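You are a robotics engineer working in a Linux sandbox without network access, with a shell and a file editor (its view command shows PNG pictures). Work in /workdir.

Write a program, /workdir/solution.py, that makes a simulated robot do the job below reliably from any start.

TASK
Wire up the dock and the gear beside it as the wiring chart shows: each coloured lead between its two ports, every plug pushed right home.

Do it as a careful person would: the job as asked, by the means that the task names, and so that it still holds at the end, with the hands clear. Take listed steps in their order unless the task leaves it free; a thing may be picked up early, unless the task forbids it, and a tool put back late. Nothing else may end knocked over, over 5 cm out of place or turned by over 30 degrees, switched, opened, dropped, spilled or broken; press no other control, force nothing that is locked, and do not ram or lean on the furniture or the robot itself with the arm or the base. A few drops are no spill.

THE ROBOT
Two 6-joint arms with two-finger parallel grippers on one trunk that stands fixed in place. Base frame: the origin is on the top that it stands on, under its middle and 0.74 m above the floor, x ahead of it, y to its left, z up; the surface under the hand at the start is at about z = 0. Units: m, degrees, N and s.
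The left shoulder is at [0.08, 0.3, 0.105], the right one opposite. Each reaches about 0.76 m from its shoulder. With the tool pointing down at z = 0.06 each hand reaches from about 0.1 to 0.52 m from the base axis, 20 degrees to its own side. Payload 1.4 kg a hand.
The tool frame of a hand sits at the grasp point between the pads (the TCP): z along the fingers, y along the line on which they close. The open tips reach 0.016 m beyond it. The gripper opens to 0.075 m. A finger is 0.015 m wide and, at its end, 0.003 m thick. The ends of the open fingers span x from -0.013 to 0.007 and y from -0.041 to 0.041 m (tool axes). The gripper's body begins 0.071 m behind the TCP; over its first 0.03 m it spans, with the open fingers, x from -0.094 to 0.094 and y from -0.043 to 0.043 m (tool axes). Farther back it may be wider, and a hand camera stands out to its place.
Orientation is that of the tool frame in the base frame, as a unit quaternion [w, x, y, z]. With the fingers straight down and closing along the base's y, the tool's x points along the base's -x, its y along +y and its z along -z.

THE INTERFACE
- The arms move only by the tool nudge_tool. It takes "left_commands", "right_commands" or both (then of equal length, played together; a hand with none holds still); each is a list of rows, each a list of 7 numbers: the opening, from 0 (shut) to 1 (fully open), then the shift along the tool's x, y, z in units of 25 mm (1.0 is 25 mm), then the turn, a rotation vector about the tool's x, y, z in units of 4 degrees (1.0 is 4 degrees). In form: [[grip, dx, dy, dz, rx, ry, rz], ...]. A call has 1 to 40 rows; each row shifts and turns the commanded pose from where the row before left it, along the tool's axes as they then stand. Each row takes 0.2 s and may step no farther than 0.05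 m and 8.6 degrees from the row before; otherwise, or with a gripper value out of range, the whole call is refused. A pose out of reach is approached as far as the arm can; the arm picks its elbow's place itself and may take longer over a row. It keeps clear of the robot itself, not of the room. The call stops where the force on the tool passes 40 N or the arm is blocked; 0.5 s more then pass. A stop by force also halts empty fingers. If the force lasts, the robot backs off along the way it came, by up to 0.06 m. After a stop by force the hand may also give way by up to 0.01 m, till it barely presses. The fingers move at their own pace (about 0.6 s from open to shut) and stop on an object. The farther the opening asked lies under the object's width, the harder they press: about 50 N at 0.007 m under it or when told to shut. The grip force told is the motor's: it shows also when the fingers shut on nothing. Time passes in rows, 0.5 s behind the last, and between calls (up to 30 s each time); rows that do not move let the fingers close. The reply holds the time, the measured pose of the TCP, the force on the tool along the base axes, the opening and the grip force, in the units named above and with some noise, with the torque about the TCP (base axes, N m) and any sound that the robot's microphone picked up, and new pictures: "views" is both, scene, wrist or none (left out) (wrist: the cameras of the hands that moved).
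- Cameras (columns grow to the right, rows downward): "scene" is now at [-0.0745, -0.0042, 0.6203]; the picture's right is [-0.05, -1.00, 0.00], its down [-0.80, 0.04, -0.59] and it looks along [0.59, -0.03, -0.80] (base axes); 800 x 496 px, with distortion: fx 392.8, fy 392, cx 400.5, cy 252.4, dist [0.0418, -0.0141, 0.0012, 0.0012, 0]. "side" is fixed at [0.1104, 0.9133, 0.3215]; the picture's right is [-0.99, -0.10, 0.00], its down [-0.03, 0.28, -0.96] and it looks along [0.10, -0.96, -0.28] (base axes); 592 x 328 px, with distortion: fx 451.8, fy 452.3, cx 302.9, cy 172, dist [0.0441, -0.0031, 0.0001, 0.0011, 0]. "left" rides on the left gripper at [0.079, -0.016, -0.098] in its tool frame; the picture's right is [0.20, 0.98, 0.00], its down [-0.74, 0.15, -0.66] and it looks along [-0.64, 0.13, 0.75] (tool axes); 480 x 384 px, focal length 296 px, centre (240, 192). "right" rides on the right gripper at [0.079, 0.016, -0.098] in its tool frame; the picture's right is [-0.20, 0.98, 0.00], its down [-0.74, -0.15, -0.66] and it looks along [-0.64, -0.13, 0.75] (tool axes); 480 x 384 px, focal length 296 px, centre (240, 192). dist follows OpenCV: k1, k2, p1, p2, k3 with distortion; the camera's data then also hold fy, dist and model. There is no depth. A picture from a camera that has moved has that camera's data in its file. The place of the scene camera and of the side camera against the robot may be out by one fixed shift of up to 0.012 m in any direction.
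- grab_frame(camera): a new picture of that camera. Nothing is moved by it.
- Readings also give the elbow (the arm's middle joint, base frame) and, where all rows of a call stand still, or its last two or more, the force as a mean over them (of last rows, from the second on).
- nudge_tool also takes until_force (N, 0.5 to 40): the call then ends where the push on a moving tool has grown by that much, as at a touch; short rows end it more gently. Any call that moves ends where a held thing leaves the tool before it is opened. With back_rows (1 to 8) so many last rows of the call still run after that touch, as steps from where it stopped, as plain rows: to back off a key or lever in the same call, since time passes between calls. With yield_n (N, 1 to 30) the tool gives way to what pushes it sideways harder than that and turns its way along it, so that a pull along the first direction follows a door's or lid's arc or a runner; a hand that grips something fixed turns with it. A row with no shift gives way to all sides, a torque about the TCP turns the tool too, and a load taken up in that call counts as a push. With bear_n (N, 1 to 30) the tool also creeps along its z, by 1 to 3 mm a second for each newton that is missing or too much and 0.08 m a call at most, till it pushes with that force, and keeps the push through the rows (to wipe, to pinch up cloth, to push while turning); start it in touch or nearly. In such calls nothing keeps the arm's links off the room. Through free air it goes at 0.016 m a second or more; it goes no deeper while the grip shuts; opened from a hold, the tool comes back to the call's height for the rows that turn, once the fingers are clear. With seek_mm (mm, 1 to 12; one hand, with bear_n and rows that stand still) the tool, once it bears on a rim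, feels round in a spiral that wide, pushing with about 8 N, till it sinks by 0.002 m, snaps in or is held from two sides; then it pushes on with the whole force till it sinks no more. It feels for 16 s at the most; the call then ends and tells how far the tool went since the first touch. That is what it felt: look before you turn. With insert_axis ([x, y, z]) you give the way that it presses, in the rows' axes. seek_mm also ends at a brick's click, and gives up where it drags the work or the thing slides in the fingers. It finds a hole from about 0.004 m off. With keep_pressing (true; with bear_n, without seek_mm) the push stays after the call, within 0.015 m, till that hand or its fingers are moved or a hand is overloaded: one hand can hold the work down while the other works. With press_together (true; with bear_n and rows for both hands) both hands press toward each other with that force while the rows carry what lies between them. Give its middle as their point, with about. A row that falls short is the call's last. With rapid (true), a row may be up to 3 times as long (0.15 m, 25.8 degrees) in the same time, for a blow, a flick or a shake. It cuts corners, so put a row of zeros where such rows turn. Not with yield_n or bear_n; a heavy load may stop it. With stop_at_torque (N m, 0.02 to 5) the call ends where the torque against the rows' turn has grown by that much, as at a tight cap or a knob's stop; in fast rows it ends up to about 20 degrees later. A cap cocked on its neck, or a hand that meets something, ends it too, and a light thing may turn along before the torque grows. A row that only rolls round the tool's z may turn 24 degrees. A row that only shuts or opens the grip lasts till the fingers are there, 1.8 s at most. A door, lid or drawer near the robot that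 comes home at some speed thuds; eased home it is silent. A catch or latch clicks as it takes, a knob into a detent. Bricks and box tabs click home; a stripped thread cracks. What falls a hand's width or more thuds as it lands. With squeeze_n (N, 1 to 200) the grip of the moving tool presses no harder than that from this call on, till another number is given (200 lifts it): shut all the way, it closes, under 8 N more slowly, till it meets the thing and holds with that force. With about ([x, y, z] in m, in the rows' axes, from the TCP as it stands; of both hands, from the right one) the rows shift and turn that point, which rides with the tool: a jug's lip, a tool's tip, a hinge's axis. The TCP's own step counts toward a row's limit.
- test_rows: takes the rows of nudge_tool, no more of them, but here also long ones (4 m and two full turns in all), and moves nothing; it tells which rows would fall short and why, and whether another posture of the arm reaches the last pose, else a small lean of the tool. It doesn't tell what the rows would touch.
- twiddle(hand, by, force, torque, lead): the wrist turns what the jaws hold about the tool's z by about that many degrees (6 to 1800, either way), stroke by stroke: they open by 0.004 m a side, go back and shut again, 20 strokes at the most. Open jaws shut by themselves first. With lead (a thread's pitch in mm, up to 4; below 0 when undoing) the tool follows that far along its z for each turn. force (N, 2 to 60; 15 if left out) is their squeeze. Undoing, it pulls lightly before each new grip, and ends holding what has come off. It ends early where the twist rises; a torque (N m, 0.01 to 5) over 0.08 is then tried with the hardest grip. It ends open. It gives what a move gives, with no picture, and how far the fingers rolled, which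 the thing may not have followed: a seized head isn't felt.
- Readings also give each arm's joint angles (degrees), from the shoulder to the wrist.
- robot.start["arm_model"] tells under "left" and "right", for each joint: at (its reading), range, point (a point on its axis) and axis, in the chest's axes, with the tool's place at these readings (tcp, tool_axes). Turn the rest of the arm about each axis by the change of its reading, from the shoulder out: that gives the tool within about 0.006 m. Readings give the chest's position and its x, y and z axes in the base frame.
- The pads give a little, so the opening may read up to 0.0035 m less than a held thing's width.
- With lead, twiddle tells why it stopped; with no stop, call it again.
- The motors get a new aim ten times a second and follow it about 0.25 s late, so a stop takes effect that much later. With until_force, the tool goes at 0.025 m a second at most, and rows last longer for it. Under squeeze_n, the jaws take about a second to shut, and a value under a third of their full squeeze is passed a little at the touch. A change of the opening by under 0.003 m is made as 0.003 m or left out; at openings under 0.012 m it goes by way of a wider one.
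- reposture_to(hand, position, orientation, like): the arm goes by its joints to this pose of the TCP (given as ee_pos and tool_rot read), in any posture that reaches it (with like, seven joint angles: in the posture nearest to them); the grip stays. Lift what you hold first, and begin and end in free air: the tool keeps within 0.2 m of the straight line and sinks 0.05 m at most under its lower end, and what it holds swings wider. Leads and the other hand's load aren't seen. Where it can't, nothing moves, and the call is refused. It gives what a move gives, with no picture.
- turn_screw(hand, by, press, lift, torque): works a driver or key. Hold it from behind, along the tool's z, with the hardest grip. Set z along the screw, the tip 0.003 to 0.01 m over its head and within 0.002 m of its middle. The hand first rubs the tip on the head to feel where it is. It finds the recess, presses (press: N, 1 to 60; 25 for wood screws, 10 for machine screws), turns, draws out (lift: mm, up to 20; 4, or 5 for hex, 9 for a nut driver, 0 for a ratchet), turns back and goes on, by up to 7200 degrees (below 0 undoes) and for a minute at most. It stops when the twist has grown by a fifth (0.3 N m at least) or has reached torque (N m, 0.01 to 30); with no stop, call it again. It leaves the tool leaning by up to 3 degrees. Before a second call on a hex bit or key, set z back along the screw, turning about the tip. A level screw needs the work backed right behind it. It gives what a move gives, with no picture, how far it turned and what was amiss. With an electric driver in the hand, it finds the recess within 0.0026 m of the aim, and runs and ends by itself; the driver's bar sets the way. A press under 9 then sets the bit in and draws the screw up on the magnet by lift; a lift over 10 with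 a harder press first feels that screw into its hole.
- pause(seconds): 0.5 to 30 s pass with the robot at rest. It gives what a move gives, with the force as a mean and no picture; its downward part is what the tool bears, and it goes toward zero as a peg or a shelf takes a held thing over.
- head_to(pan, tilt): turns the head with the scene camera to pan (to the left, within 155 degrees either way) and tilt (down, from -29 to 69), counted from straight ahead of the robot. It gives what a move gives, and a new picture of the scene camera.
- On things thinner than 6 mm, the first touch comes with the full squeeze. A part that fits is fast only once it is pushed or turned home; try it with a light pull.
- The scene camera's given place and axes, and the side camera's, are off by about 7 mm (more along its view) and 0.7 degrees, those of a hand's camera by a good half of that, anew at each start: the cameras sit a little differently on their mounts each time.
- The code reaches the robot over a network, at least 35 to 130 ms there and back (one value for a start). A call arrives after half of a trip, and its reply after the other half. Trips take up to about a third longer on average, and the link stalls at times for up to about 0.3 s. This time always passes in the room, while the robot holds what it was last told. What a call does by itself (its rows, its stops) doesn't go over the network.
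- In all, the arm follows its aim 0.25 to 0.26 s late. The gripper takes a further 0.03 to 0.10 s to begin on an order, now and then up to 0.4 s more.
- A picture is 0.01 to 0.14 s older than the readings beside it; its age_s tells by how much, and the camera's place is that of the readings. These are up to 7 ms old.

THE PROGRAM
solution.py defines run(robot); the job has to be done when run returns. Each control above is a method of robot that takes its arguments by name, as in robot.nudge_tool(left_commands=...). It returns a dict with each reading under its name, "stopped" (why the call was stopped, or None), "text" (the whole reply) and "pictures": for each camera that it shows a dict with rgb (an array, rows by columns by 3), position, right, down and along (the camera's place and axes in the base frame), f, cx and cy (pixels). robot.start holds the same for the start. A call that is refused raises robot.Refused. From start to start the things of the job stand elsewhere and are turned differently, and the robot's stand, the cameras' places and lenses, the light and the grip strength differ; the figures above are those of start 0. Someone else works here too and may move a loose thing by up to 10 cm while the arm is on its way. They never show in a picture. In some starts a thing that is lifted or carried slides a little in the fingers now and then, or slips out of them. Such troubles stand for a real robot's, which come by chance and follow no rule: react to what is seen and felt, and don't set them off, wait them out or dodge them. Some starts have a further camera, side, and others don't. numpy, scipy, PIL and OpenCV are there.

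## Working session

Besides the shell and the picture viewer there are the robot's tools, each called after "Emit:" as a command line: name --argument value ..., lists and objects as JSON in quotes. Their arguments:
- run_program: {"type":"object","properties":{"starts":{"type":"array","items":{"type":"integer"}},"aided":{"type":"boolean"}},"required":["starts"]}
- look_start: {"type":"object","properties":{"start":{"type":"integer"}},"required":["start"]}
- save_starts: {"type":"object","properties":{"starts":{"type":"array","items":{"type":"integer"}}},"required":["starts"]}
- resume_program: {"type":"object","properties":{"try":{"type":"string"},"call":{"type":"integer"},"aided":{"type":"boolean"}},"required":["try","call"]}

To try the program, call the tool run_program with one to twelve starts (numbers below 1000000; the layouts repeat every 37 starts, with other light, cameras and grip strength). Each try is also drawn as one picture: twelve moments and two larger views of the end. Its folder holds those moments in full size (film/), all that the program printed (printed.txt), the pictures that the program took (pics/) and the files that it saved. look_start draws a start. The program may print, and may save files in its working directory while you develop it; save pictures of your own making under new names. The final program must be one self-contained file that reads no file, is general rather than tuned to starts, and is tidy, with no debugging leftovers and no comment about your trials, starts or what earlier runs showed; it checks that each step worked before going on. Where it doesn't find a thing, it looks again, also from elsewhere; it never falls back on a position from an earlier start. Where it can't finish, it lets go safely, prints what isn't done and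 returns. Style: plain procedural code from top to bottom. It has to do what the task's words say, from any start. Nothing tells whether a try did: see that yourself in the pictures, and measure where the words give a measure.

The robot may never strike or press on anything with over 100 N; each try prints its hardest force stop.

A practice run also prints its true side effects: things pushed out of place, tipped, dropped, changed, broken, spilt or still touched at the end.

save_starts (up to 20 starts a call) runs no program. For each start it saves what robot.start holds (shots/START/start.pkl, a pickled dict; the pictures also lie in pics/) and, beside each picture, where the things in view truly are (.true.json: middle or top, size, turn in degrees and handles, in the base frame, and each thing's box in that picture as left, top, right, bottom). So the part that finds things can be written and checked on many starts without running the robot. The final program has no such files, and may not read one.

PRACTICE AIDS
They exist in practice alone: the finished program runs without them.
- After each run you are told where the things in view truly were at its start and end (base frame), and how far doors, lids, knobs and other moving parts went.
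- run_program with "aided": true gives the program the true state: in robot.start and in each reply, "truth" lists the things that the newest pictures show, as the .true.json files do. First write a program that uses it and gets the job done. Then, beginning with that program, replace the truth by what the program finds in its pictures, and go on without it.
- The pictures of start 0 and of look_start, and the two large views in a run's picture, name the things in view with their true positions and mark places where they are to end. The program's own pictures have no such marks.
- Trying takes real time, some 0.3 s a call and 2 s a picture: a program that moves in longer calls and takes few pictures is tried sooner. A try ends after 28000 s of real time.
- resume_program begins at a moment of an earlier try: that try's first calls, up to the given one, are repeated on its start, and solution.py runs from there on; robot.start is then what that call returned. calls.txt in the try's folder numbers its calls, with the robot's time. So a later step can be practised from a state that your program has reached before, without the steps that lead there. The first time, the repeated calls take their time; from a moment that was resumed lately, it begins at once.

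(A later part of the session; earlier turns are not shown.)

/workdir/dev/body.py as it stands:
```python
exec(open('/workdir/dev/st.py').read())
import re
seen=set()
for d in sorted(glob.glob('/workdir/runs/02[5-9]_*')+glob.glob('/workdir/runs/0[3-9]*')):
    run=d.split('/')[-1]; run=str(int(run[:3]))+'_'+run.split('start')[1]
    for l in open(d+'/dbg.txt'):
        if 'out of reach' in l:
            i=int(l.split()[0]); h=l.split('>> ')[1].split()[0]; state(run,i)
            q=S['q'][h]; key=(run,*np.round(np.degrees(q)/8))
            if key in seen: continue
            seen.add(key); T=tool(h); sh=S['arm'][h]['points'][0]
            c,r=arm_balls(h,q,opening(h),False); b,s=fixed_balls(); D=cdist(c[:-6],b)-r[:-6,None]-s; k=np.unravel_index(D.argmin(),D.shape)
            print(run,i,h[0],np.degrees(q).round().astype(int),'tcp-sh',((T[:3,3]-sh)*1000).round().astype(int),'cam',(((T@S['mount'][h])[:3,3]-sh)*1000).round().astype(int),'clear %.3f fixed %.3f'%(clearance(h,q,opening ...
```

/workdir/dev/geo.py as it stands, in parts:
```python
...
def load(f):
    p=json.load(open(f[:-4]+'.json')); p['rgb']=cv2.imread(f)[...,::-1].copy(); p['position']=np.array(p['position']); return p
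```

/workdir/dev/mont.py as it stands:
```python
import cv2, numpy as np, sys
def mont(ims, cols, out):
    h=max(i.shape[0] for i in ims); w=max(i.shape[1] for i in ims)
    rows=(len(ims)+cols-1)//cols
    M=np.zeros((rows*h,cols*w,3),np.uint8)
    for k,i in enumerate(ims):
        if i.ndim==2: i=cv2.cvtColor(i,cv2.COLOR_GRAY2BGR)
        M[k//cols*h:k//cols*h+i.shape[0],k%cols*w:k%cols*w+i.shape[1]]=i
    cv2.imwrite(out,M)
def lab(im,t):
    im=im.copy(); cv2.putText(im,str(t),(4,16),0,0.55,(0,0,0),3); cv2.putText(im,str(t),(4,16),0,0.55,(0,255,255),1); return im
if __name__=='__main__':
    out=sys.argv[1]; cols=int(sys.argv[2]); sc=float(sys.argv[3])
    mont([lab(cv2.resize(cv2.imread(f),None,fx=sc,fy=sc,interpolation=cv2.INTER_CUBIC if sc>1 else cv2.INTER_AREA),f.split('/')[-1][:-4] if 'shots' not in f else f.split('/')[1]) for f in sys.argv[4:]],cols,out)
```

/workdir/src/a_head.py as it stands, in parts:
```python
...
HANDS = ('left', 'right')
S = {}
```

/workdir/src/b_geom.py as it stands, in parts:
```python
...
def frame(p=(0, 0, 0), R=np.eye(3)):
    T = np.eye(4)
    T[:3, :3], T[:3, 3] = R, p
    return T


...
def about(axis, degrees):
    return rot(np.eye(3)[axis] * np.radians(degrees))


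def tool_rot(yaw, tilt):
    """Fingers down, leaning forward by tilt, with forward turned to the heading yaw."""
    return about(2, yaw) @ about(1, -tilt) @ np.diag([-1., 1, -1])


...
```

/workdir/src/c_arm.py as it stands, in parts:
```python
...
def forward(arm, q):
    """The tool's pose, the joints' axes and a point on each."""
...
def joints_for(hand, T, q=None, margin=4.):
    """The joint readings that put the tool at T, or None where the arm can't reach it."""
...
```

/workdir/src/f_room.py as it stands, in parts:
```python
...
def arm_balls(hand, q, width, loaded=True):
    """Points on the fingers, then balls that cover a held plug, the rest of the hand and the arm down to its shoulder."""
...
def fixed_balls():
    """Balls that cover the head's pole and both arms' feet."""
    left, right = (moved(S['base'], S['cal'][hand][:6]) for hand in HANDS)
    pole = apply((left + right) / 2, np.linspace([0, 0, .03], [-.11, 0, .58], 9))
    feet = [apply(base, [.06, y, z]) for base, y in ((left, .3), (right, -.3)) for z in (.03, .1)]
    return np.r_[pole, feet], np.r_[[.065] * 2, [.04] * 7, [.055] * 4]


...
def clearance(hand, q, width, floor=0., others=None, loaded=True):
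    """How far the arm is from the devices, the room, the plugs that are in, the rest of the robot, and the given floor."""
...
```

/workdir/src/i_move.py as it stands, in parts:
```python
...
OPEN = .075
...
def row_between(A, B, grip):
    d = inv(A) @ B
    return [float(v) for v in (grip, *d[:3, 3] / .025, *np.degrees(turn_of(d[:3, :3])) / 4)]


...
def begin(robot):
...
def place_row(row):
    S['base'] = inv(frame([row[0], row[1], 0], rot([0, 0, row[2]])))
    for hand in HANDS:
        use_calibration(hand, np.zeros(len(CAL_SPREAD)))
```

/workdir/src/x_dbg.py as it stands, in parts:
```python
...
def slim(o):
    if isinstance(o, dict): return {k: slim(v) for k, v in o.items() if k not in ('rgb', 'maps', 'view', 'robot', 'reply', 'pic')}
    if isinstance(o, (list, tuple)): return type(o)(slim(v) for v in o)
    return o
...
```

```bash
cd /workdir && ./an 39 | cut -c1-260 | head -120; ls runs | tail -20
```

```text
== 039_start12 plain 0
16 get_ready -> the wiring chart could not be read  t 26
== 039_start21 plain 9
259 yellow(-217,20,102) Lr260c3x40 t020 DRAG(-193,-66,105) Lr270(-218,15,107)c36x31 t017 DRAG(-183,-69,113) Lr280(-205,11,103)c38x31 t150 R150 inr8F@369p13
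378 yellow(-45,-275,-31) Lr381 t133 Lr388 t024 DRAG(-82,-229,-55) Lr397(-71,-214,-26) t197 Lr404(-67,-214,-39) DRAG- t153 NOSNAP431[4,-0,4] NOSNAP487[4,-0,4] NOSNAP512[4,-1,4] anewF anewF inr5F@523p12 ?5=inf
533 yellow(-269,23,88) Lr536 t150 R150 NOSNAP614[7,-2,-7] anewT inr5T@625p10
660 yellow(-27,-38,46) Lr661c64 PASS- t020 POP668 DRAG(-82,-86,43) Lr671(-41,-101,-30) t153 NOSNAP740[6,1,4] anewT inr8T@751p9 ?5=inf
796 black(-283,-186,160) Lr797 t119 PASS(-135,-351,30) Lr808(-201,-334,105) t119 PASS(-155,-370,-120) Lr819(-229,-377,-123) t163 Lr826(-228,-379,-117) t020 DRAG(-245,-297,-71) Lr836(-310,-269,-157) t119 R122 inr10F@922p13
931 black(-97,-387,-8) Lr934c35 t119 F40943 R122 inr10T@965p1
999 green(-157,494,176) Ll1000c2 t109 PASS(-157,337,30) Ll1011(-214,410,111)c17 t000 PASS- t000 DRAG(-214,410,111) Ll1024(-215,417,117) t000 PASS- t000 DRAG(-215,417,117) Ll1037(-194,429,104)c1 t109 R102 NOSNAP1111[1,1,-4] F401123 F401124 F401126 NOSNAP1126[38
1157 green(-25,351,-21) Ll1160 t109 inl0T@1204p5
== 039_start26 plain 9
230 red(-50,47,120) Lr231 t169 R168 inr7T@297p7
406 green(-163,135,-139) Ll409c105x-7x-3x0x4x16x20x24x28x65 t048 DRAG(-108,233,-117) Ll420-
425 green(-13,355,61) Ll428 t000 R- Ll435(-11,361,63)c1 t018 DRAG(-67,322,27) Ll445(-108,356,90)c3x77 t109 R108 inl2T@475p1
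480 green(-61,241,37) Ll481c92x-6x-2x8x12x16 t023 POP487 DRAG(-123,191,41) Ll490(-139,213,73)c57x23x27x54 t022 DRAG(-200,111,57) Ll500(-270,99,134)c5x46x50 t110 PASS(-177,317,-120) Ll511(-190,294,157)c2 t110 PASS(-127,337,30) Ll521(-128,337,76) t110 R110 inl0T
573 blue(-14,215,-42) Lr574c32x40 t018 POP580 DRAG(-89,296,-43) Lr583(-52,313,3)c0x70x74 t168 inr1T@606p1 ?0=inf
667 None
672 None
672 FOLLOW None Lr680- Lr696- Lr701- Lr704- Lr708- Lr711- Lr713- Lr717- Lr719- Lr720- Lr722- Lr724- reach Lr729- Ll734- Lr741- Ll748- Ll759-
765 SEARCH None ?10=inf
784 None
784 FOLLOW None Lr804- Lr812- Lr816- Lr818- Lr821- Lr824- Ll829- Lr836- Ll848- Ll850- Ll854- Lr859- Lr861- Ll867-
868 SEARCH None ?10=inf
885 None Lr889- Lr905- Lr908- Lr912- Lr914- Lr917- Lr919- Lr923- Lr926- Lr929- Ll934- Ll952- Lr957- Lr959- Lr962- Ll968-
974 SEARCH None ?10=inf
993 None
993 FOLLOW None Lr1016- Lr1019- Lr1022- Lr1029- Lr1031- reach Lr1035- Lr1036- Ll1047- reach Lr1053- Lr1063- Ll1068- Ll1070-
1071 SEARCH None ?10=inf
1090 None
1090 FOLLOW None Lr1110- Lr1119- Lr1122- Lr1125- Lr1133- Lr1137- Ll1144- Lr1149- Lr1153- Lr1155- Ll1167- Lr1173- Lr1175- Ll1181-
1181 SEARCH None ?10=inf
1198 None Lr1212- Lr1217- Lr1219- Lr1228- Lr1231- Ll1239- Ll1242- Lr1249- Ll1257-
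1265 SEARCH None ?10=inf
1284 None t023 DRAG(-253,-227,133)
1295 FOLLOW black(-253,-227,133) Lr1297(-283,-188,131) t120 PASS(-167,-331,30) Lr1309-
1314 black(-279,-293,119) Lr1317 t120 PASS(-93,-388,-120) Lr1327(-108,-413,-110) t121 inr10F@1413p13
1420 black(-57,-394,-11) Lr1421 t120 inr10T@1467p5
== 039_start30 plain 11
384 green(-23,390,66) Ll385 t110 R110 F40409 F40410 F40411 F40414 F40415 F40416 F40419 F40420 F40421 F40424 F40425 F40426 F40429 F40430 F40431 F40434 F40435 F40436 F40439 F40440 F40441 F40444 F40445 F40446 F40449 F40450 F40451 F40454 F40455 F40456 F40459 F4046
483 green(-66,122,0) Ll486c2 t107 NOSNAP513[9,0,3] anewT inl0T@524p1
529 green(-46,338,-16) Ll530c60x-2 t035 DRAG(-109,348,-22) Ll540(-53,397,7)c1 t107 inl2T@564p1 ?5=inf
586 None
591 None t000 DRAG(30,-19,11)
600 FOLLOW yellow(30,-19,11) Lr602-
607 None t000 DRAG(-139,-164,120)
616 FOLLOW yellow(-139,-164,120) Lr618-
621 None
675 SEARCH None ?5=inf ?7=6.4 F40702 NOSNAP705[6,-1,1] anewF POP706 PRESS7 ?5=inf ?7=inf
735 None t020 POP744 DRAG(-166,-151,1)
746 FOLLOW red(-166,-151,1) Lr748(-89,-180,-93)c78 t200 R205 Lr761(-139,-199,-57)c5 t025 DRAG(-175,-143,-56) Lr770(-175,-139,-90)c5 t170 R110 Lr784(-172,-138,-73)c45 t040 DRAG(-190,-75,-73) Lr793(-172,-67,-46) t198 Lr800(-172,-67,-44) t198 ?4=inf
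860 red(-175,-84,-125) Lr861c28 t110 PASS(-170,-168,90) Lr871(-175,-171,111)c42 t203 R110 Lr885(-176,-154,102)c7 t015 DRAG(-210,-197,38) Lr894(-258,-188,125) t198 R110 Lr907(-248,-172,121) t018 DRAG(-214,-215,130) Lr916(-208,-213,139) t195 PASS(-133,-196,-60)
930 red(-144,-204,-106) Lr933 t110 R110 Lr947 t018 DRAG(-128,-125,-106) Lr956(-129,-132,-106) t110 R110 Lr970(-123,-129,-77) t015 DRAG(-137,-65,-77) Lr979(-131,-74,-78) t110 R110 Lr993(-124,-77,-61) t110 R110
1011 red(-125,-76,-62) Lr1014 t110 R110 Lr1028 t020 DRAG(-146,-9,-73) Lr1037(-138,-11,-75)c23 t203 R200 Lr1051(-133,-19,-57)c32 t015 DRAG(-169,36,-57) Lr1060(-152,40,-38)c96 t198 R195 Lr1074(-164,50,126)c43 t110 R110
1090 red(-155,13,-90) Ll1095-
1100 red(-153,12,-90) Ll1105-
== 039_start34 plain 8
62 black(-56,-354,95) Lr63c90x67x71x75 DRAG- t121 R117 inr10T@95p1
141 purple(-57,-209,103) Lr142 t119 LOST151 R122 F40166 F40167 F40168 NOSNAP179[239,4,131] heard: thud180 BLOCK182 anewF BLOCK187 anewF inr11F@190p1 F40192 ?11=inf
200 purple(-192,-335,138) Lr203 t119 PASS(-218,-330,-90) Lr213(-231,-325,-156)c0x43 t022 LOST219 DRAG(-231,-325,-156) Lr222(-232,-323,-154)c0x42 t020 DRAG(-172,-189,-110) Lr232(-211,-100,163)c0x83 t121 R121 inr9T@263p1
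455 green(-72,162,89) Ll456c57 t000 R- Ll463(-58,156,51)c116 t027 DRAG(-128,141,4) Ll472(-167,176,119)c1x-3 t020 DRAG(-134,118,118) Ll481(-113,126,98)c20x79x83 t110 PASS(-163,317,-60) Ll492(-176,267,-110) t112 R110 NOSNAP546[5,0,2] anewT inl0T@557p5
592 None
597 None
597 FOLLOW None Lr623-
660 SEARCH None ?11=inf
681 None
681 FOLLOW None
735 SEARCH None ?11=inf
754 None
807 SEARCH None ?11=inf
828 None
828 FOLLOW None
879 SEARCH None ?11=inf
900 None t000 DRAG(30,-489,-17)
909 FOLLOW purple(30,-489,-17) Lr911-
914 None Lr938-
971 SEARCH None ?11=inf
990 None
990 FOLLOW None
1050 SEARCH None ?11=inf
1071 None
1071 FOLLOW None
1132 SEARCH None ?11=inf
1151 None
1203 SEARCH None ?11=inf
1224 None
1224 FOLLOW None
1287 SEARCH None ?11=inf
1308 None
1308 FOLLOW None
1365 SEARCH None ?11=inf
== 039_start35 plain 0
47 get_ready -> the right hand does not see the ports  t 89 cpu 3.5
== 039_start7 plain 0
16 get_ready -> the wiring chart could not be read  t 25
== 039_start9 plain 11
181 black(-314,-229,88) Lr182 t119 R018 Lr196 reach t- R- Lr200(-284,-235,86) reach t- DRAG(-284,-235,86) Lr204(-284,-235,86) reach t- R- Lr208(-284,-235,87) reach t- DRAG(-284,-235,87) Lr212(-284,-235,87) reach t- R-
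220 black(-287,-223,86) Lr223 reach t- R- Lr227(-284,-235,86) reach t- DRAG(-284,-235,86) Lr231(-284,-235,86) reach t- R- Lr235(-284,-235,87) reach t- DRAG(-284,-235,87) Lr239(-284,-235,86) reach t- R- Lr243(-284,-236,86) reach t- R-
318 black(-340,-216,96) Lr319 reach t- R- Lr323(-336,-226,98) t025 DRAG(-307,-299,114) Lr332(-286,-276,84) reach t- R- Lr336(-286,-276,83) reach t- DRAG(-286,-276,83) Lr340(-286,-276,83) reach t- R- Lr344(-286,-276,83) reach t- R-
352 black(-288,-264,83) Lr355 reach t- R- Lr359(-286,-276,83) reach t- DRAG(-286,-276,83) Lr363(-286,-276,83) reach t- R- Lr367(-286,-276,83) reach t- DRAG(-286,-276,83) Lr371(-286,-276,83) reach t- R- Lr375(-286,-276,83) reach t- R-
519 black(-291,-266,82) Lr520 reach t- R- Lr524(-286,-276,83) reach t- DRAG(-286,-276,83) Lr528(-286,-275,83) reach t- R- Lr532(-286,-275,83) reach t- DRAG(-286,-275,83) Lr536(-286,-276,83) reach t- R- Lr540(-286,-275,83) reach t- R-
616 black(-291,-266,82) Lr617 reach t- R- Lr621(-286,-275,83) reach t- DRAG(-286,-275,83) Lr625(-286,-276,83) reach t- R- Lr629(-286,-275,83) reach t- DRAG(-286,-275,83) Lr633(-286,-276,83) reach t- R- Lr637(-286,-275,83) reach t- R-
645 black(-288,-263,83) Lr648 reach t- R- Lr652(-286,-275,83) reach t- DRAG(-286,-275,83) Lr656(-286,-276,83) reach t- R- Lr660(-286,-275,83) reach t- DRAG(-286,-275,83) Lr664(-286,-276,83) reach t- R- Lr668(-286,-276,83) reach t- R-
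676 black(-294,-267,83) Lr679 reach t- R- Lr683(-286,-275,83) reach t- DRAG(-286,-275,83) Lr687(-286,-275,83) reach t- R- Lr691(-286,-275,83) reach t- DRAG(-286,-275,83) Lr695(-286,-275,83) reach t- R- Lr699(-286,-275,83) reach t- R-
705 black(-290,-266,83) Lr706 reach t- R- Lr710(-286,-275,83) reach t- DRAG(-286,-275,83) Lr714(-286,-275,83) reach t- R- Lr718(-286,-275,83) reach t- DRAG(-286,-275,83) Lr722(-286,-276,83) reach t- R- Lr726(-286,-275,83) reach t- R-
734 black(-291,-266,82) Lr737 reach t- R- Lr741(-286,-275,83) reach t- DRAG(-286,-275,83) Lr745(-286,-275,83) reach t- R- Lr749(-286,-275,83) reach t- DRAG(-286,-275,83) Lr753(-286,-275,84) reach t- R- Lr757(-286,-275,84) reach t- R-
765 black(-288,-263,83) Lr768 reach t- R- Lr772(-286,-276,83) reach t- DRAG(-286,-276,83) Lr776(-287,-275,83) reach t- R- Lr780(-286,-275,84) reach t- DRAG(-286,-275,84) Lr784(-287,-275,84) reach t- R- Lr788(-286,-275,83) reach t- R-
794 black(-294,-268,83) Ll797 PASS- DRAG-
800 black(-290,-266,82) Lr803 reach t- R- Lr807(-286,-276,83) reach t- DRAG(-286,-276,83) Lr811(-286,-276,83) reach t- R- Lr815(-286,-275,83) reach t- DRAG(-286,-275,83) Lr819(-286,-276,83) reach t- R- Lr823(-286,-275,83) reach t- R-
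028_start5
028_start8
029_start27
030_start23
031_start27
032_start5
033_start27
034_start8
035_start27
036_start8
037_start27
038_start8
039_start12
039_start21
039_start26
039_start30
039_start34
039_start35
039_start7
039_start9
```

```bash
cd /workdir && sed -i "s#for d in sorted(glob.glob('/workdir/runs/02\[5-9\]_\*')+glob.glob('/workdir/runs/0\[3-9\]\*')):#for d in sorted(glob.glob('/workdir/runs/039_*')):#" dev/body.py && python3 dev/body.py 2>&1 | tail -30; grep "out of reach" runs/039_start9/dbg.txt | head -3
```

```text
39_26 726 r [ 63 -15 134  68  83  27] tcp-sh [ 21 127  -2] cam [-33 109 106] clear 0.015 fixed 0.040 -25 12 robot's body
39_26 727 r [ 90 -25 135  66  90 -34] tcp-sh [ 24 133  11] cam [ 48  59 106] clear 0.013 fixed 0.038 -24 12 robot's body
39_26 728 r [ 80 -27 135  69  88  43] tcp-sh [-12 129  13] cam [-81  99 109] clear -0.003 fixed 0.022 -25 12 robot's body
39_26 1034 r [ 77 -11 131  72  85   7] tcp-sh [ 10 116   5] cam [-22  78 116] clear 0.014 fixed 0.034 -80 1 robot's body
39_26 1051 r [ 81 -30 136  67  92  37] tcp-sh [  3 130  14] cam [-71  85 102] clear 0.005 fixed 0.030 -25 12 robot's body
39_9 197 r [ 21 -25 136  68  89   6] tcp-sh [111  49  10] cam [ 31  44 104] clear -0.002 fixed 0.023 -24 12 robot's body
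39_9 201 r [ 20 -26 134  71  89   5] tcp-sh [107  46  19] cam [ 28  40 113] clear 0.000 fixed 0.028 -24 12 robot's body
39_9 224 r [ 29 -24 133  70  89   3] tcp-sh [107  66  18] cam [ 29  44 112] clear 0.002 fixed 0.028 -24 12 robot's body
39_9 320 r [ 51  -7 130  78  90 -19] tcp-sh [77 73  9] cam [ 58  36 126] clear -0.002 fixed 0.039 -129 11 robot's body
39_9 333 r [ 23 -25 141  67  90 -49] tcp-sh [122  18 -10] cam [ 86 -49  87] clear 0.003 fixed 0.028 -78 12 robot's body
39_9 337 r [ 19 -11 132  71  95  -6] tcp-sh [121  23   1] cam [ 60  20 109] clear -0.003 fixed 0.033 -24 12 robot's body
39_9 341 r [ 23 -26 141  66  88 -52] tcp-sh [124  23 -11] cam [ 89 -50  83] clear 0.004 fixed 0.029 -78 12 robot's body
39_9 692 r [ 20 -11 132  71  95  -6] tcp-sh [120  23   1] cam [ 59  20 109] clear -0.004 fixed 0.032 -24 12 robot's body
39_9 719 r [  0 -20 137  72  80 -66] tcp-sh [117 -10  -9] cam [ 84 -90  80] clear 0.009 fixed 0.034 -78 12 robot's body
197    >> right hand out of reach, approached as far as the arm can: row 7 (row 7: the arm would meet the robot's body; short by 0.002 m and 5.0 degrees)
201    >> right hand out of reach, approached as far as the arm can: row 7 (row 7: the arm would meet the robot's body; short by 0.005 m and 8.0 degrees)
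205    >> right hand out of reach, approached as far as the arm can: row 6 (row 6: the arm would meet the robot's body; short by 0.002 m and 3.0 degrees)
```

```bash
cd /workdir && ls runs/039_start9 runs/039_start9/film; cat dev/two.py; cat dev/rl.py; cat an lg | head -80
```

```text
runs/039_start9:
calls.txt
dbg.txt
film
film.png
log.pkl
pics
printed.txt
solution.py

runs/039_start9/film:
00_0s.png
01_55s.png
02_130s.png
03_195s.png
04_347s.png
05_473s.png
06_612s.png
07_762s.png
08_905s.png
09_1047s.png
10_1194s.png
11_1312s.png
import sys; sys.path.insert(0,'/workdir/dev')
from rl import *
# cols scale run:idx ...
cols=int(sys.argv[1]); sc=float(sys.argv[2]); ims=[]; logs={}
for a in sys.argv[3:]:
    r,i=a.split(':'); i=int(i)
    if r not in logs: logs[r]=loadrun(r)[0]
    while not logs[r][i]['pictures']: i+=1
    im=up(pic(logs[r][i]))
    if im.shape[1]>500: im=im[60:444,160:640]
    ims.append(lab(cv2.resize(im,None,fx=sc,fy=sc,interpolation=cv2.INTER_CUBIC if sc>1 else cv2.INTER_AREA),f'{r}:{i}'))
mont(ims,cols,'/workdir/v/a.png')
import glob,pickle,cv2,numpy as np,sys,os
sys.path.insert(0,'/workdir/dev')
from mont import *
def rundir(n):
    n=str(n)
    return f"/workdir/runs/{int(n.split('_')[0]):03d}_start{n.split('_')[1]}" if '_' in n else sorted(glob.glob(f'/workdir/runs/{int(n):03d}_*'))[0]
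def loadrun(n):
    d=rundir(n); D=pickle.load(open(d+'/log.pkl','rb')); log=D['log']
    for cam in ('left','right','scene','side'):
        fs=sorted(glob.glob(f'{d}/pics/*_{cam}.png'),key=lambda f:int(os.path.basename(f).split('_')[0])); rs=[r for r in log if cam in r['pictures']]
        for r,f in zip(rs[::-1],fs[::-1]): r['pictures'][cam]['file']=f
    log=[dict(pictures={})]*D['S'].get('call0',0)+log
    return log,D['S']
def pic(r,cam=None):
    cam=cam or [c for c in r['pictures']][0]
    p=dict(r['pictures'][cam]); p['rgb']=cv2.imread(p['file'])[...,::-1].copy(); return p
def up(p): return np.ascontiguousarray(p['rgb'][...,::-1] if 'dist' in p else p['rgb'][::-1,::-1,::-1])
def lib():
    return ''.join(open(f).read() for f in sorted(glob.glob('/workdir/src/[a-w]_*.py')))
if __name__=='__main__':
    # run cols scale [crop=x0,y0,x1,y1] idx...
    log,_=loadrun(sys.argv[1]); cols=int(sys.argv[2]); sc=float(sys.argv[3]); a=sys.argv[4:]; crop=None
    if a[0].startswith('crop='): crop=list(map(int,a[0][5:].split(','))); a=a[1:]
    idx=[]
    for t in a: idx+=list(range(int(t.split('-')[0]),int(t.split('-')[-1])+1))
    ims=[]
    for i in idx:
        if i>=len(log): continue
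        for c in log[i]['pictures']:
            im=up(pic(log[i],c))
            if crop and c in('left','right'): im=im[crop[1]:crop[3],crop[0]:crop[2]]
            k=sc*.6 if c=='scene' and len(idx)>4 and any(cc!='scene' for j in idx if j<len(log) for cc in log[j]['pictures']) else sc
            ims.append(lab(cv2.resize(im,None,fx=k,fy=k,interpolation=cv2.INTER_CUBIC if k>1 else cv2.INTER_AREA),f'{i} {c[0]}'))
    mont(ims,cols,'/workdir/v/a.png'); print(len(ims))
#!/usr/bin/env python3
# an RUN[_START] [from to]: one line for each plug, with only what was unusual
import re,sys,glob
run=sys.argv[1]; lo,hi=map(int,sys.argv[2:4]) if len(sys.argv)>2 else (0,10**6)
for f in sorted(glob.glob(f'/workdir/runs/{int(run.split("_")[0]):03d}_start{run.split("_")[1] if "_" in run else "*"}/dbg.txt')):
    out=[]; cur=''; n=0; plain=0; odd=False
    def flush():
        global cur,odd,plain
        if cur and odd: out.append(cur)
        elif cur: plain+=1
        cur=''; odd=False
    for l in open(f):
        w=l.split(); i=int(w[0]) if w[0].lstrip('-').isdigit() else -1
        if not lo<=i<=hi: continue
        v=[list(map(float,x.split())) for x in re.findall(r'\[([-\d\. ]+)\]',l)]
        k=w[1]; res=l.split('->')[1].split()[0] if '->' in l else ''
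        pos=lambda:'(%d,%d,%d)'%(v[0][0],v[0][1],float(l.split('yaw')[1].split()[0]))
        if k in('choose_plug','search_desk','follow_lead'):
            flush(); cur=f'{i} '+('SEARCH ' if k[0]=='s' else 'FOLLOW ' if k[0]=='f' else '')+(res if res=='None' else res+pos()); odd|=res=='None' or k[0]!='c'
        elif k=='look_closely':
            c=l.split('clutter')[1].split()[0] if 'clutter' in l else ''
            cur+=f' L{w[2][0]}{i}'+('-' if res=='None' else (pos() if odd else '')+('' if c=='0' else 'c'+c)); odd|=res=='None'
        elif k=='take':
            cur+=' t'+(res[3:] if res!='None' else '-'); odd|=res=='None'
        elif k=='take_in_two_grips': cur+=' R'+(res[3:] if res!='None' else '-'); odd|=res=='None'
        elif k in('drag_cord','pass_on'): cur+=' '+k[:4].upper()+('-' if res=='None' else pos()); odd=True
        elif k=='peck': n+=1
        elif k=='feel': n=0
        elif k=='push' and w[2]=='False' and len(v)>2: cur+=f' NOSNAP{i}[%.0f,%.0f,%.0f]'%tuple(v[-1]); odd=True
        elif k=='push_anew': cur+=' anew'+res[0]; odd=True
        elif k=='plug_in': cur+=f' in{w[2][0]}{w[4]}{res[0]}@{i}p{n}'; odd|=res=='False' or n>3; n=0
        elif k=='look_at_port':
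            g=None if res=='None' else float(res)
            if g is None or g>.0018: cur+=f' ?{w[2]}='+(res if g is None or g>1 else '%.1f'%(g*1000)); odd=True
        elif k=='press_again': cur+=f' PRESS{w[2]}'; odd=True
        elif k=='>>':
            t='POP' if 'pop' in l else 'F40' if 'passed its limit' in l else 'BLOCK' if 'blocked' in l else 'LOST' if 'left the tool' in l else 'reach' if 'out of reach' in l else ' '.join(w[2:8])
            if not cur.endswith(t): cur+=f' {t}{i}' if t!='reach' else ' reach'
            odd=True
        elif k=='get_ready' and res!='None': out.append(l.strip())
    flush(); print('==',f.split('/')[-2],'plain',plain); print('\n'.join(out))
#!/bin/bash
# lg RUN_START [from to]  compact log
d=$(ls -d /workdir/runs/$(printf %03d ${1%_*})_start${1#*_})
awk -v a=${2:-0} -v b=${3:-99999} '$1>=a && $1<=b' $d/dbg.txt | grep -v " sight True" | sed -e 's/ pitch -\?0.0 roll -\?0.0//; s/  */ /g; s/\[ /[/g; s/ \]/]/g; s/\.\]/]/g; s/\. / /g; s/ t [0-9]* *$//' | cut -c1-${W:-170}
```

```bash
cd /workdir && cat > src/t6.py <<'EOF'
def run(robot):
    begin(robot); place_row([0, 0, 0]); rng = np.random.default_rng(1); out = []
    for n in range(700):
        hand = HANDS[n % 2]; arm = S['told'][hand]; sh = arm['points'][0]
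        b = rng.uniform(-110, 110); z = rng.uniform(.012, .09); tilt = rng.uniform(-20, 47); roll = rng.uniform(-33, 33) * (rng.random() < .5); yaw = b + rng.uniform(-110, 110); g = rng.choice([.25, 1.])
        R = about(2, yaw) @ about(0, roll) @ tool_rot(0, tilt)
        Ts = [frame([sh[0] + r * np.cos(np.radians(b)), sh[1] + r * np.sin(np.radians(b)), z], R) for r in np.arange(.25, .04, -.006)]
        q = joints_for(hand, Ts[0])
        if q is None: continue
        qs = [q]
        for T in Ts[1:]:
            q = joints_for(hand, T, q, 0)
            if q is None: break
            qs.append(q)
        q0 = S['q'][hand]
        path = [forward(arm, q0 + (qs[0] - q0) * s)[0] for s in np.linspace(0, 1, 6)] + Ts[1:len(qs)]
        rows = [row_between(A, B, g) for A, B in zip(path, path[1:])]
        try: r = robot.test_rows(**{hand + '_commands': rows[:40]})
        except robot.Refused as e: print('ref', e); continue
        out.append((hand, g, qs, r['text']))
        if n < 6: print(r.keys(), r['text'])
    pickle.dump(dict(out=out, S=slim(S)), open('probe.pkl', 'wb'))
EOF
./mk t6.py
```

```text
(no output)
```

Emit:
run_program --starts '[9]'

```text
start 9: the program ran to its end; ended at 69 s after 644 calls; force stops 0; side effects: none; picture: runs/040_start9/film.png
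truly, at the start (base frame, m): green lead middle [0.357, 0.145, 0.003]; green plug middle [0.358, 0.264, 0.006], turned 15.0 degrees; green plug middle [0.41, 0.27, 0.006], turned 15.0 degrees; blue lead middle [0.231, 0.329, 0.003]; blue plug middle [0.287, 0.464, 0.006], turned -33.0 degrees; blue plug middle [0.327, 0.43, 0.006], turned -33.0 degrees; red lead middle [0.421, -0.085, 0.003]; red plug middle [0.352, 0.036, 0.006], turned 31.0 degrees; red plug middle [0.4, 0.056, 0.006], turned 31.0 degrees; yellow lead middle [0.258, -0.167, 0.003]; yellow plug middle [0.21, -0.026, 0.007], turned 9.0 degrees; yellow plug middle [0.263, -0.026, 0.007], turned 9.0 degrees; black lead middle [0.239, -0.349, 0.003]; black plug middle [0.155, -0.229, 0.007], turned 25.0 degrees; black plug middle [0.205, -0.214, 0.007], turned 25.0 degrees; purple lead middle [0.426, -0.408, 0.003]
truly, at the end (base frame, m): green lead middle [0.357, 0.145, 0.003]; green plug middle [0.358, 0.264, 0.006], turned 15.0 degrees; green plug middle [0.41, 0.27, 0.006], turned 15.0 degrees; blue lead middle [0.231, 0.329, 0.003]; blue plug middle [0.287, 0.464, 0.006], turned -33.0 degrees; blue plug middle [0.327, 0.43, 0.006], turned -33.0 degrees; red lead middle [0.421, -0.085, 0.003]; red plug middle [0.352, 0.036, 0.006], turned 31.0 degrees; red plug middle [0.4, 0.056, 0.006], turned 31.0 degrees; yellow lead middle [0.258, -0.167, 0.003]; yellow plug middle [0.21, -0.026, 0.007], turned 9.0 degrees; yellow plug middle [0.263, -0.026, 0.007], turned 9.0 degrees; black lead middle [0.239, -0.349, 0.003]; black plug middle [0.155, -0.229, 0.007], turned 25.0 degrees; black plug middle [0.205, -0.214, 0.007], turned 25.0 degrees; purple lead middle [0.426, -0.408, 0.003]
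dict_keys(['stopped', 'text', 'left hand would fall short', 'pictures']) left hand would fall short: row 37, 38, 39 (row 37: the arm would meet the robot's body; short by 0.006 m and 0.0 degrees; no clear posture reaches the last pose from here)
dict_keys(['stopped', 'text', 'right hand would fall short', 'pictures']) right hand would fall short: row 34, 35, 36, 37, 38, 39 (row 34: the arm would meet the robot's body; short by 0.004 m and 0.0 degrees; no clear posture reaches the last pose from here)
dict_keys(['stopped', 'text', 'left hand would fall short', 'pictures']) left hand would fall short: row 28, 29, 30, 31, 32, 33, 34, 35, 36, 37, 38, 39 (row 28: the arm would meet the robot's body; short by 0.007 m and 0.0 degrees; no clear posture reaches the last pose from here)
dict_keys(['stopped', 'text', 'right hand would fall short', 'pictures']) right hand would fall short: row 23, 24, 25, 26, 27, 28, 29, 30, 31, 32, 33, 34, 35, 36, 37, 38, 39 (row 23: the arm would meet the robot's body; short by 0.004 m and 0.0 degrees; no clear posture reaches the last pose from here)
dict_keys(['stopped', 'text', 'left hand would fall short', 'pictures']) left hand would fall short: row 26, 27, 28, 29, 30, 31, 32, 33, 34, 35, 36, 37, 38, 39 (row 26: the arm would meet the robot's body; short by 0.005 m and 0.0 degrees; no clear posture reaches the last pose from here)
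dict_keys(['stopped', 'text', 'right hand would fall short', 'pictures']) right hand would fall short: row 13, 14, 15, 16, 17, 18, 19, 20, 21, 22, 23, 24, 25, 26, 27, 28, 29, 30, 31, 32, 33 (row 13: the arm would meet the robot's body; short by 0.006 m and 0.0 degrees; no clear posture reaches the last pose from here)
```

```bash
cd /workdir && cat > dev/probe.py <<'EOF'
exec(open('/workdir/dev/st.py').read())
import re
D=pickle.load(open('/workdir/runs/040_start9/probe.pkl','rb')); S.update(D['S'])
from collections import Counter
why=Counter(); data=[]
for hand,g,qs,text in D['out']:
    m=re.search(r'\(row (\d+): ([^;]*);',text)
    why[m.group(2) if m else text[:40]]+=1
    if m and 'body' in m.group(2):
        k=int(m.group(1))-5   # index of first bad in qs
        if k>=2: data.append((hand,g,qs[k-1],qs[k]))
    elif not m: data.append((hand,g,qs[min(len(qs)-1,35)],None))
print(why,len(data))
rows=[]
for hand,g,a,b in data:
    if b is None: continue
    q=(a+b)/2; c,r=arm_balls(hand,q,g*OPEN,False); f,s=fixed_balls(); Dm=cdist(c[:-6],f)-r[:-6,None]-s; k=np.unravel_index(Dm.argmin(),Dm.shape)
    up=(cdist(c[:-8],c[-4:])-r[:-8,None]-r[-4:]).min()
    rows.append((Dm.min(),k[0]-len(c),k[1],g,up,clearance(hand,q,g*OPEN,-1)))
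rows=np.array(rows)
for key in sorted(set(map(tuple,rows[:,1:3].astype(int)))):
    m=(rows[:,1]==key[0])&(rows[:,2]==key[1]); print(key,m.sum(),(np.percentile(rows[m,0],[0,25,50,75,100])*1000).round(),(np.percentile(rows[m,5],[0,50,100])*1000).round())
print(S['told']['right']['points'][:2])
EOF
python3 dev/probe.py
```

```text
Counter({"the arm would meet the robot's body": 630, 'every row is in reach': 14}) 558
(np.int64(-129), np.int64(9)) 4 [14. 37. 49. 58. 77.] [-108.  -85.  -79.]
(np.int64(-129), np.int64(11)) 4 [19. 23. 29. 39. 58.] [-122.  -72.  -69.]
(np.int64(-129), np.int64(12)) 1 [34. 34. 34. 34. 34.] [-115. -115. -115.]
(np.int64(-127), np.int64(11)) 1 [0. 0. 0. 0. 0.] [-151. -151. -151.]
(np.int64(-126), np.int64(10)) 1 [32. 32. 32. 32. 32.] [-123. -123. -123.]
(np.int64(-121), np.int64(10)) 1 [23. 23. 23. 23. 23.] [-67. -67. -67.]
(np.int64(-118), np.int64(10)) 1 [10. 10. 10. 10. 10.] [-72. -72. -72.]
(np.int64(-117), np.int64(10)) 2 [11. 15. 19. 23. 27.] [-81. -71. -62.]
(np.int64(-110), np.int64(10)) 1 [6. 6. 6. 6. 6.] [-55. -55. -55.]
(np.int64(-109), np.int64(10)) 2 [ 8. 10. 12. 14. 16.] [-102.  -82.  -63.]
(np.int64(-109), np.int64(12)) 1 [42. 42. 42. 42. 42.] [-117. -117. -117.]
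(np.int64(-101), np.int64(10)) 1 [10. 10. 10. 10. 10.] [-70. -70. -70.]
(np.int64(-101), np.int64(12)) 1 [11. 11. 11. 11. 11.] [-111. -111. -111.]
(np.int64(-97), np.int64(12)) 1 [15. 15. 15. 15. 15.] [-78. -78. -78.]
(np.int64(-93), np.int64(10)) 1 [9. 9. 9. 9. 9.] [-60. -60. -60.]
(np.int64(-81), np.int64(0)) 1 [31. 31. 31. 31. 31.] [-121. -121. -121.]
(np.int64(-79), np.int64(10)) 7 [ 1.  6.  7. 20. 35.] [-85. -79. -61.]
(np.int64(-79), np.int64(11)) 1 [-0. -0. -0. -0. -0.] [-70. -70. -70.]
(np.int64(-79), np.int64(12)) 3 [ 6. 16. 25. 27. 29.] [-78. -74. -71.]
(np.int64(-78), np.int64(1)) 1 [39. 39. 39. 39. 39.] [-69. -69. -69.]
(np.int64(-78), np.int64(9)) 2 [ 1. 13. 25. 37. 49.] [-79. -69. -60.]
(np.int64(-78), np.int64(10)) 42 [-1.  5. 14. 32. 67.] [-145.  -74.  -48.]
(np.int64(-78), np.int64(11)) 2 [-1. 11. 23. 35. 47.] [-73. -66. -60.]
(np.int64(-78), np.int64(12)) 29 [-1.  7. 11. 29. 60.] [-131.  -77.  -56.]
(np.int64(-76), np.int64(9)) 3 [ 8. 19. 30. 49. 67.] [-81. -73. -66.]
(np.int64(-76), np.int64(11)) 6 [-9. -1.  3.  8. 12.] [-144.  -73.  -60.]
(np.int64(-72), np.int64(11)) 1 [-13. -13. -13. -13. -13.] [-71. -71. -71.]
(np.int64(-69), np.int64(12)) 1 [7. 7. 7. 7. 7.] [-73. -73. -73.]
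(np.int64(-68), np.int64(10)) 1 [13. 13. 13. 13. 13.] [-111. -111. -111.]
(np.int64(-65), np.int64(12)) 1 [29. 29. 29. 29. 29.] [-117. -117. -117.]
(np.int64(-64), np.int64(11)) 1 [-2. -2. -2. -2. -2.] [-119. -119. -119.]
(np.int64(-61), np.int64(10)) 1 [-1. -1. -1. -1. -1.] [-74. -74. -74.]
(np.int64(-56), np.int64(12)) 1 [7. 7. 7. 7. 7.] [-70. -70. -70.]
(np.int64(-52), np.int64(10)) 1 [11. 11. 11. 11. 11.] [-83. -83. -83.]
(np.int64(-52), np.int64(12)) 2 [ 5. 11. 18. 24. 31.] [-74. -73. -72.]
(np.int64(-48), np.int64(12)) 1 [1. 1. 1. 1. 1.] [-70. -70. -70.]
(np.int64(-45), np.int64(12)) 1 [7. 7. 7. 7. 7.] [-96. -96. -96.]
(np.int64(-40), np.int64(10)) 1 [3. 3. 3. 3. 3.] [-69. -69. -69.]
(np.int64(-40), np.int64(12)) 1 [8. 8. 8. 8. 8.] [-71. -71. -71.]
(np.int64(-29), np.int64(1)) 1 [24. 24. 24. 24. 24.] [-87. -87. -87.]
(np.int64(-26), np.int64(10)) 7 [ 0.  7.  8. 22. 34.] [-85. -69. -50.]
(np.int64(-26), np.int64(12)) 6 [ 7. 12. 27. 31. 35.] [-98. -76. -66.]
(np.int64(-25), np.int64(9)) 2 [21. 23. 25. 27. 30.] [-93. -81. -70.]
(np.int64(-25), np.int64(10)) 36 [-1.  8. 21. 29. 44.] [-125.  -70.  -48.]
(np.int64(-25), np.int64(11)) 1 [32. 32. 32. 32. 32.] [-72. -72. -72.]
(np.int64(-25), np.int64(12)) 41 [-0.  5. 17. 32. 58.] [-133.  -76.  -59.]
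(np.int64(-24), np.int64(1)) 1 [50. 50. 50. 50. 50.] [-141. -141. -141.]
(np.int64(-24), np.int64(9)) 3 [-7. -4. -0. 17. 33.] [-76. -63. -55.]
(np.int64(-24), np.int64(10)) 91 [-0.  9. 12. 23. 52.] [-156.  -80.  -53.]
(np.int64(-24), np.int64(11)) 6 [-10.  21.  40.  48.  56.] [-90. -73. -62.]
(np.int64(-24), np.int64(12)) 93 [-1.  8. 12. 22. 47.] [-157.  -76.  -57.]
(np.int64(-23), np.int64(10)) 2 [ 2.  4.  6.  8. 10.] [-71. -67. -64.]
(np.int64(-23), np.int64(12)) 1 [8. 8. 8. 8. 8.] [-72. -72. -72.]
(np.int64(-22), np.int64(1)) 2 [26. 28. 30. 33. 35.] [-82. -77. -72.]
(np.int64(-21), np.int64(1)) 1 [49. 49. 49. 49. 49.] [-73. -73. -73.]
(np.int64(-20), np.int64(10)) 1 [25. 25. 25. 25. 25.] [-63. -63. -63.]
(np.int64(-19), np.int64(10)) 3 [31. 33. 35. 48. 60.] [-85. -65. -62.]
(np.int64(-19), np.int64(12)) 4 [22. 23. 26. 29. 30.] [-128. -111.  -67.]
(np.int64(-17), np.int64(10)) 4 [23. 26. 27. 37. 64.] [-75. -71. -64.]
(np.int64(-17), np.int64(12)) 3 [30. 31. 32. 40. 47.] [-118. -110.  -70.]
(np.int64(-16), np.int64(10)) 15 [ 7. 22. 25. 28. 55.] [-82. -68. -48.]
(np.int64(-16), np.int64(12)) 26 [ 2. 19. 25. 38. 53.] [-135.  -80.  -62.]
(np.int64(-14), np.int64(10)) 25 [ 6. 17. 25. 34. 53.] [-99. -73. -48.]
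(np.int64(-14), np.int64(12)) 17 [ 5. 23. 30. 57. 67.] [-125.  -72.  -66.]
(np.int64(-13), np.int64(10)) 2 [ 9. 11. 12. 13. 14.] [-66. -63. -60.]
(np.int64(-12), np.int64(10)) 2 [-2.  1.  3.  6.  9.] [-65. -63. -60.]
(np.int64(-10), np.int64(1)) 5 [-30.  -6.  28.  29.  43.] [-91. -88. -49.]
(np.int64(-10), np.int64(2)) 1 [20. 20. 20. 20. 20.] [-47. -47. -47.]
(np.int64(-10), np.int64(12)) 6 [ 0. 15. 22. 34. 49.] [-97. -74. -69.]
(np.int64(-9), np.int64(10)) 1 [43. 43. 43. 43. 43.] [-68. -68. -68.]
(np.int64(-9), np.int64(12)) 1 [25. 25. 25. 25. 25.] [-74. -74. -74.]
[[ 0.06   -0.3     0.0642]
 [ 0.08   -0.2999  0.1051]]
```

View /workdir/runs/039_start9/film/05_473s.png

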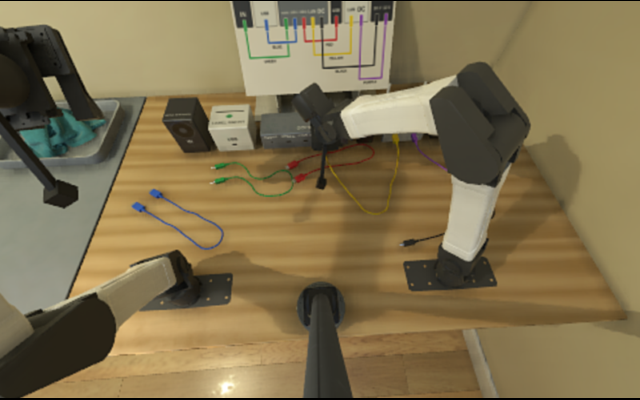

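```bash
cd /workdir && cat >> dev/probe.py <<'EOF'
print('----')
B=[]
for hand,g,a,b in data:
    if b is None: continue
    q=(a+b)/2; T,axes,pts=forward(S['arm'][hand],q); c,r=arm_balls(hand,q,g*OPEN,False)
    up=pts[2]-pts[1]; up/=np.linalg.norm(up); lat=axes[1]*np.sign(1); fw=np.cross(lat,up)
    rel=c-pts[1]
    t=np.clip(rel@up,0,.26); d_up=np.linalg.norm(rel-t[:,None]*up,axis=1)-r
    rel0=c-pts[0]*[1,1,0]; t0=np.clip(rel0[:,2],0,.1); d_ft=np.linalg.norm(rel0-t0[:,None]*[0,0,1],axis=1)-r
    f,s=fixed_balls(); d_p=(cdist(c,f[:9])-r[:,None]-s[:9]).min(1)
    n=len(c)-8
    B.append((d_up[:n].min(),d_up[:n].argmin()-len(c),t[d_up[:n].argmin()],d_ft[:n].min(),d_ft[:n].argmin()-len(c),t0[d_ft[:n].argmin()],d_p[:n].min(),g,*np.degrees(q)))
B=np.array(B)
import matplotlib; matplotlib.use('Agg')
import matplotlib.pyplot as plt
fig,ax=plt.subplots(1,3,figsize=(15,5))
ax[0].scatter(B[:,0],B[:,3],c=B[:,7],s=8); ax[0].set_xlabel('upper'); ax[0].set_ylabel('foot')
ax[1].scatter(B[:,0],B[:,6],c=B[:,7],s=8); ax[1].set_ylabel('pole')
ax[2].scatter(B[:,0],B[:,2],c=np.clip(B[:,1],-30,0),s=8,cmap='jet'); ax[2].set_ylabel('along')
plt.tight_layout(); plt.savefig('/workdir/v/a.png',dpi=70)
EOF
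rm -f v/a.png; python3 dev/probe.py 2>&1 | sed -n '/----/,$p'
```

```text
----
Traceback (most recent call last):
  File "/workdir/dev/probe.py", line 37, in <module>
    import matplotlib; matplotlib.use('Agg')
    ^^^^^^^^^^^^^^^^^
ModuleNotFoundError: No module named 'matplotlib'
```

```bash
cd /workdir && python3 - <<'EOF'
s=open('dev/probe.py').read()
s=s[:s.index('import matplotlib')]
s+='''
def sc(x,y,c,xr,yr):
    im=np.full((420,420,3),255,np.uint8)
    for v in np.arange(-.1,.3,.02):
        cv2.line(im,(int((v-xr[0])/(xr[1]-xr[0])*420),0),(int((v-xr[0])/(xr[1]-xr[0])*420),420),(220,220,220)); cv2.line(im,(0,420-int((v-yr[0])/(yr[1]-yr[0])*420)),(420,420-int((v-yr[0])/(yr[1]-yr[0])*420)),(220,220,220))
    for a,b,k in zip(x,y,c): cv2.circle(im,(int((a-xr[0])/(xr[1]-xr[0])*420),420-int((b-yr[0])/(yr[1]-yr[0])*420)),2,k,-1)
    return im
col=lambda k:(0,0,255) if k in(-24,-23) else (255,0,0) if k<-24 else (0,160,0) if k<-10 else (0,0,0)
cv2.imwrite('/workdir/v/a.png',np.hstack([sc(B[:,0],B[:,3],[col(k) for k in B[:,1]],(0,.16),(0,.16)),sc(B[:,0],B[:,6],[col(k) for k in B[:,1]],(0,.16),(-.04,.2)),sc(B[:,0],B[:,2],[col(k) for k in B[:,1]],(0,.16),(0,.26))]))
'''
open('dev/probe.py','w').write(s)
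EOF
rm -f v/a.png; python3 dev/probe.py 2>&1 | sed -n '/----/,$p'
```

```text
----
```

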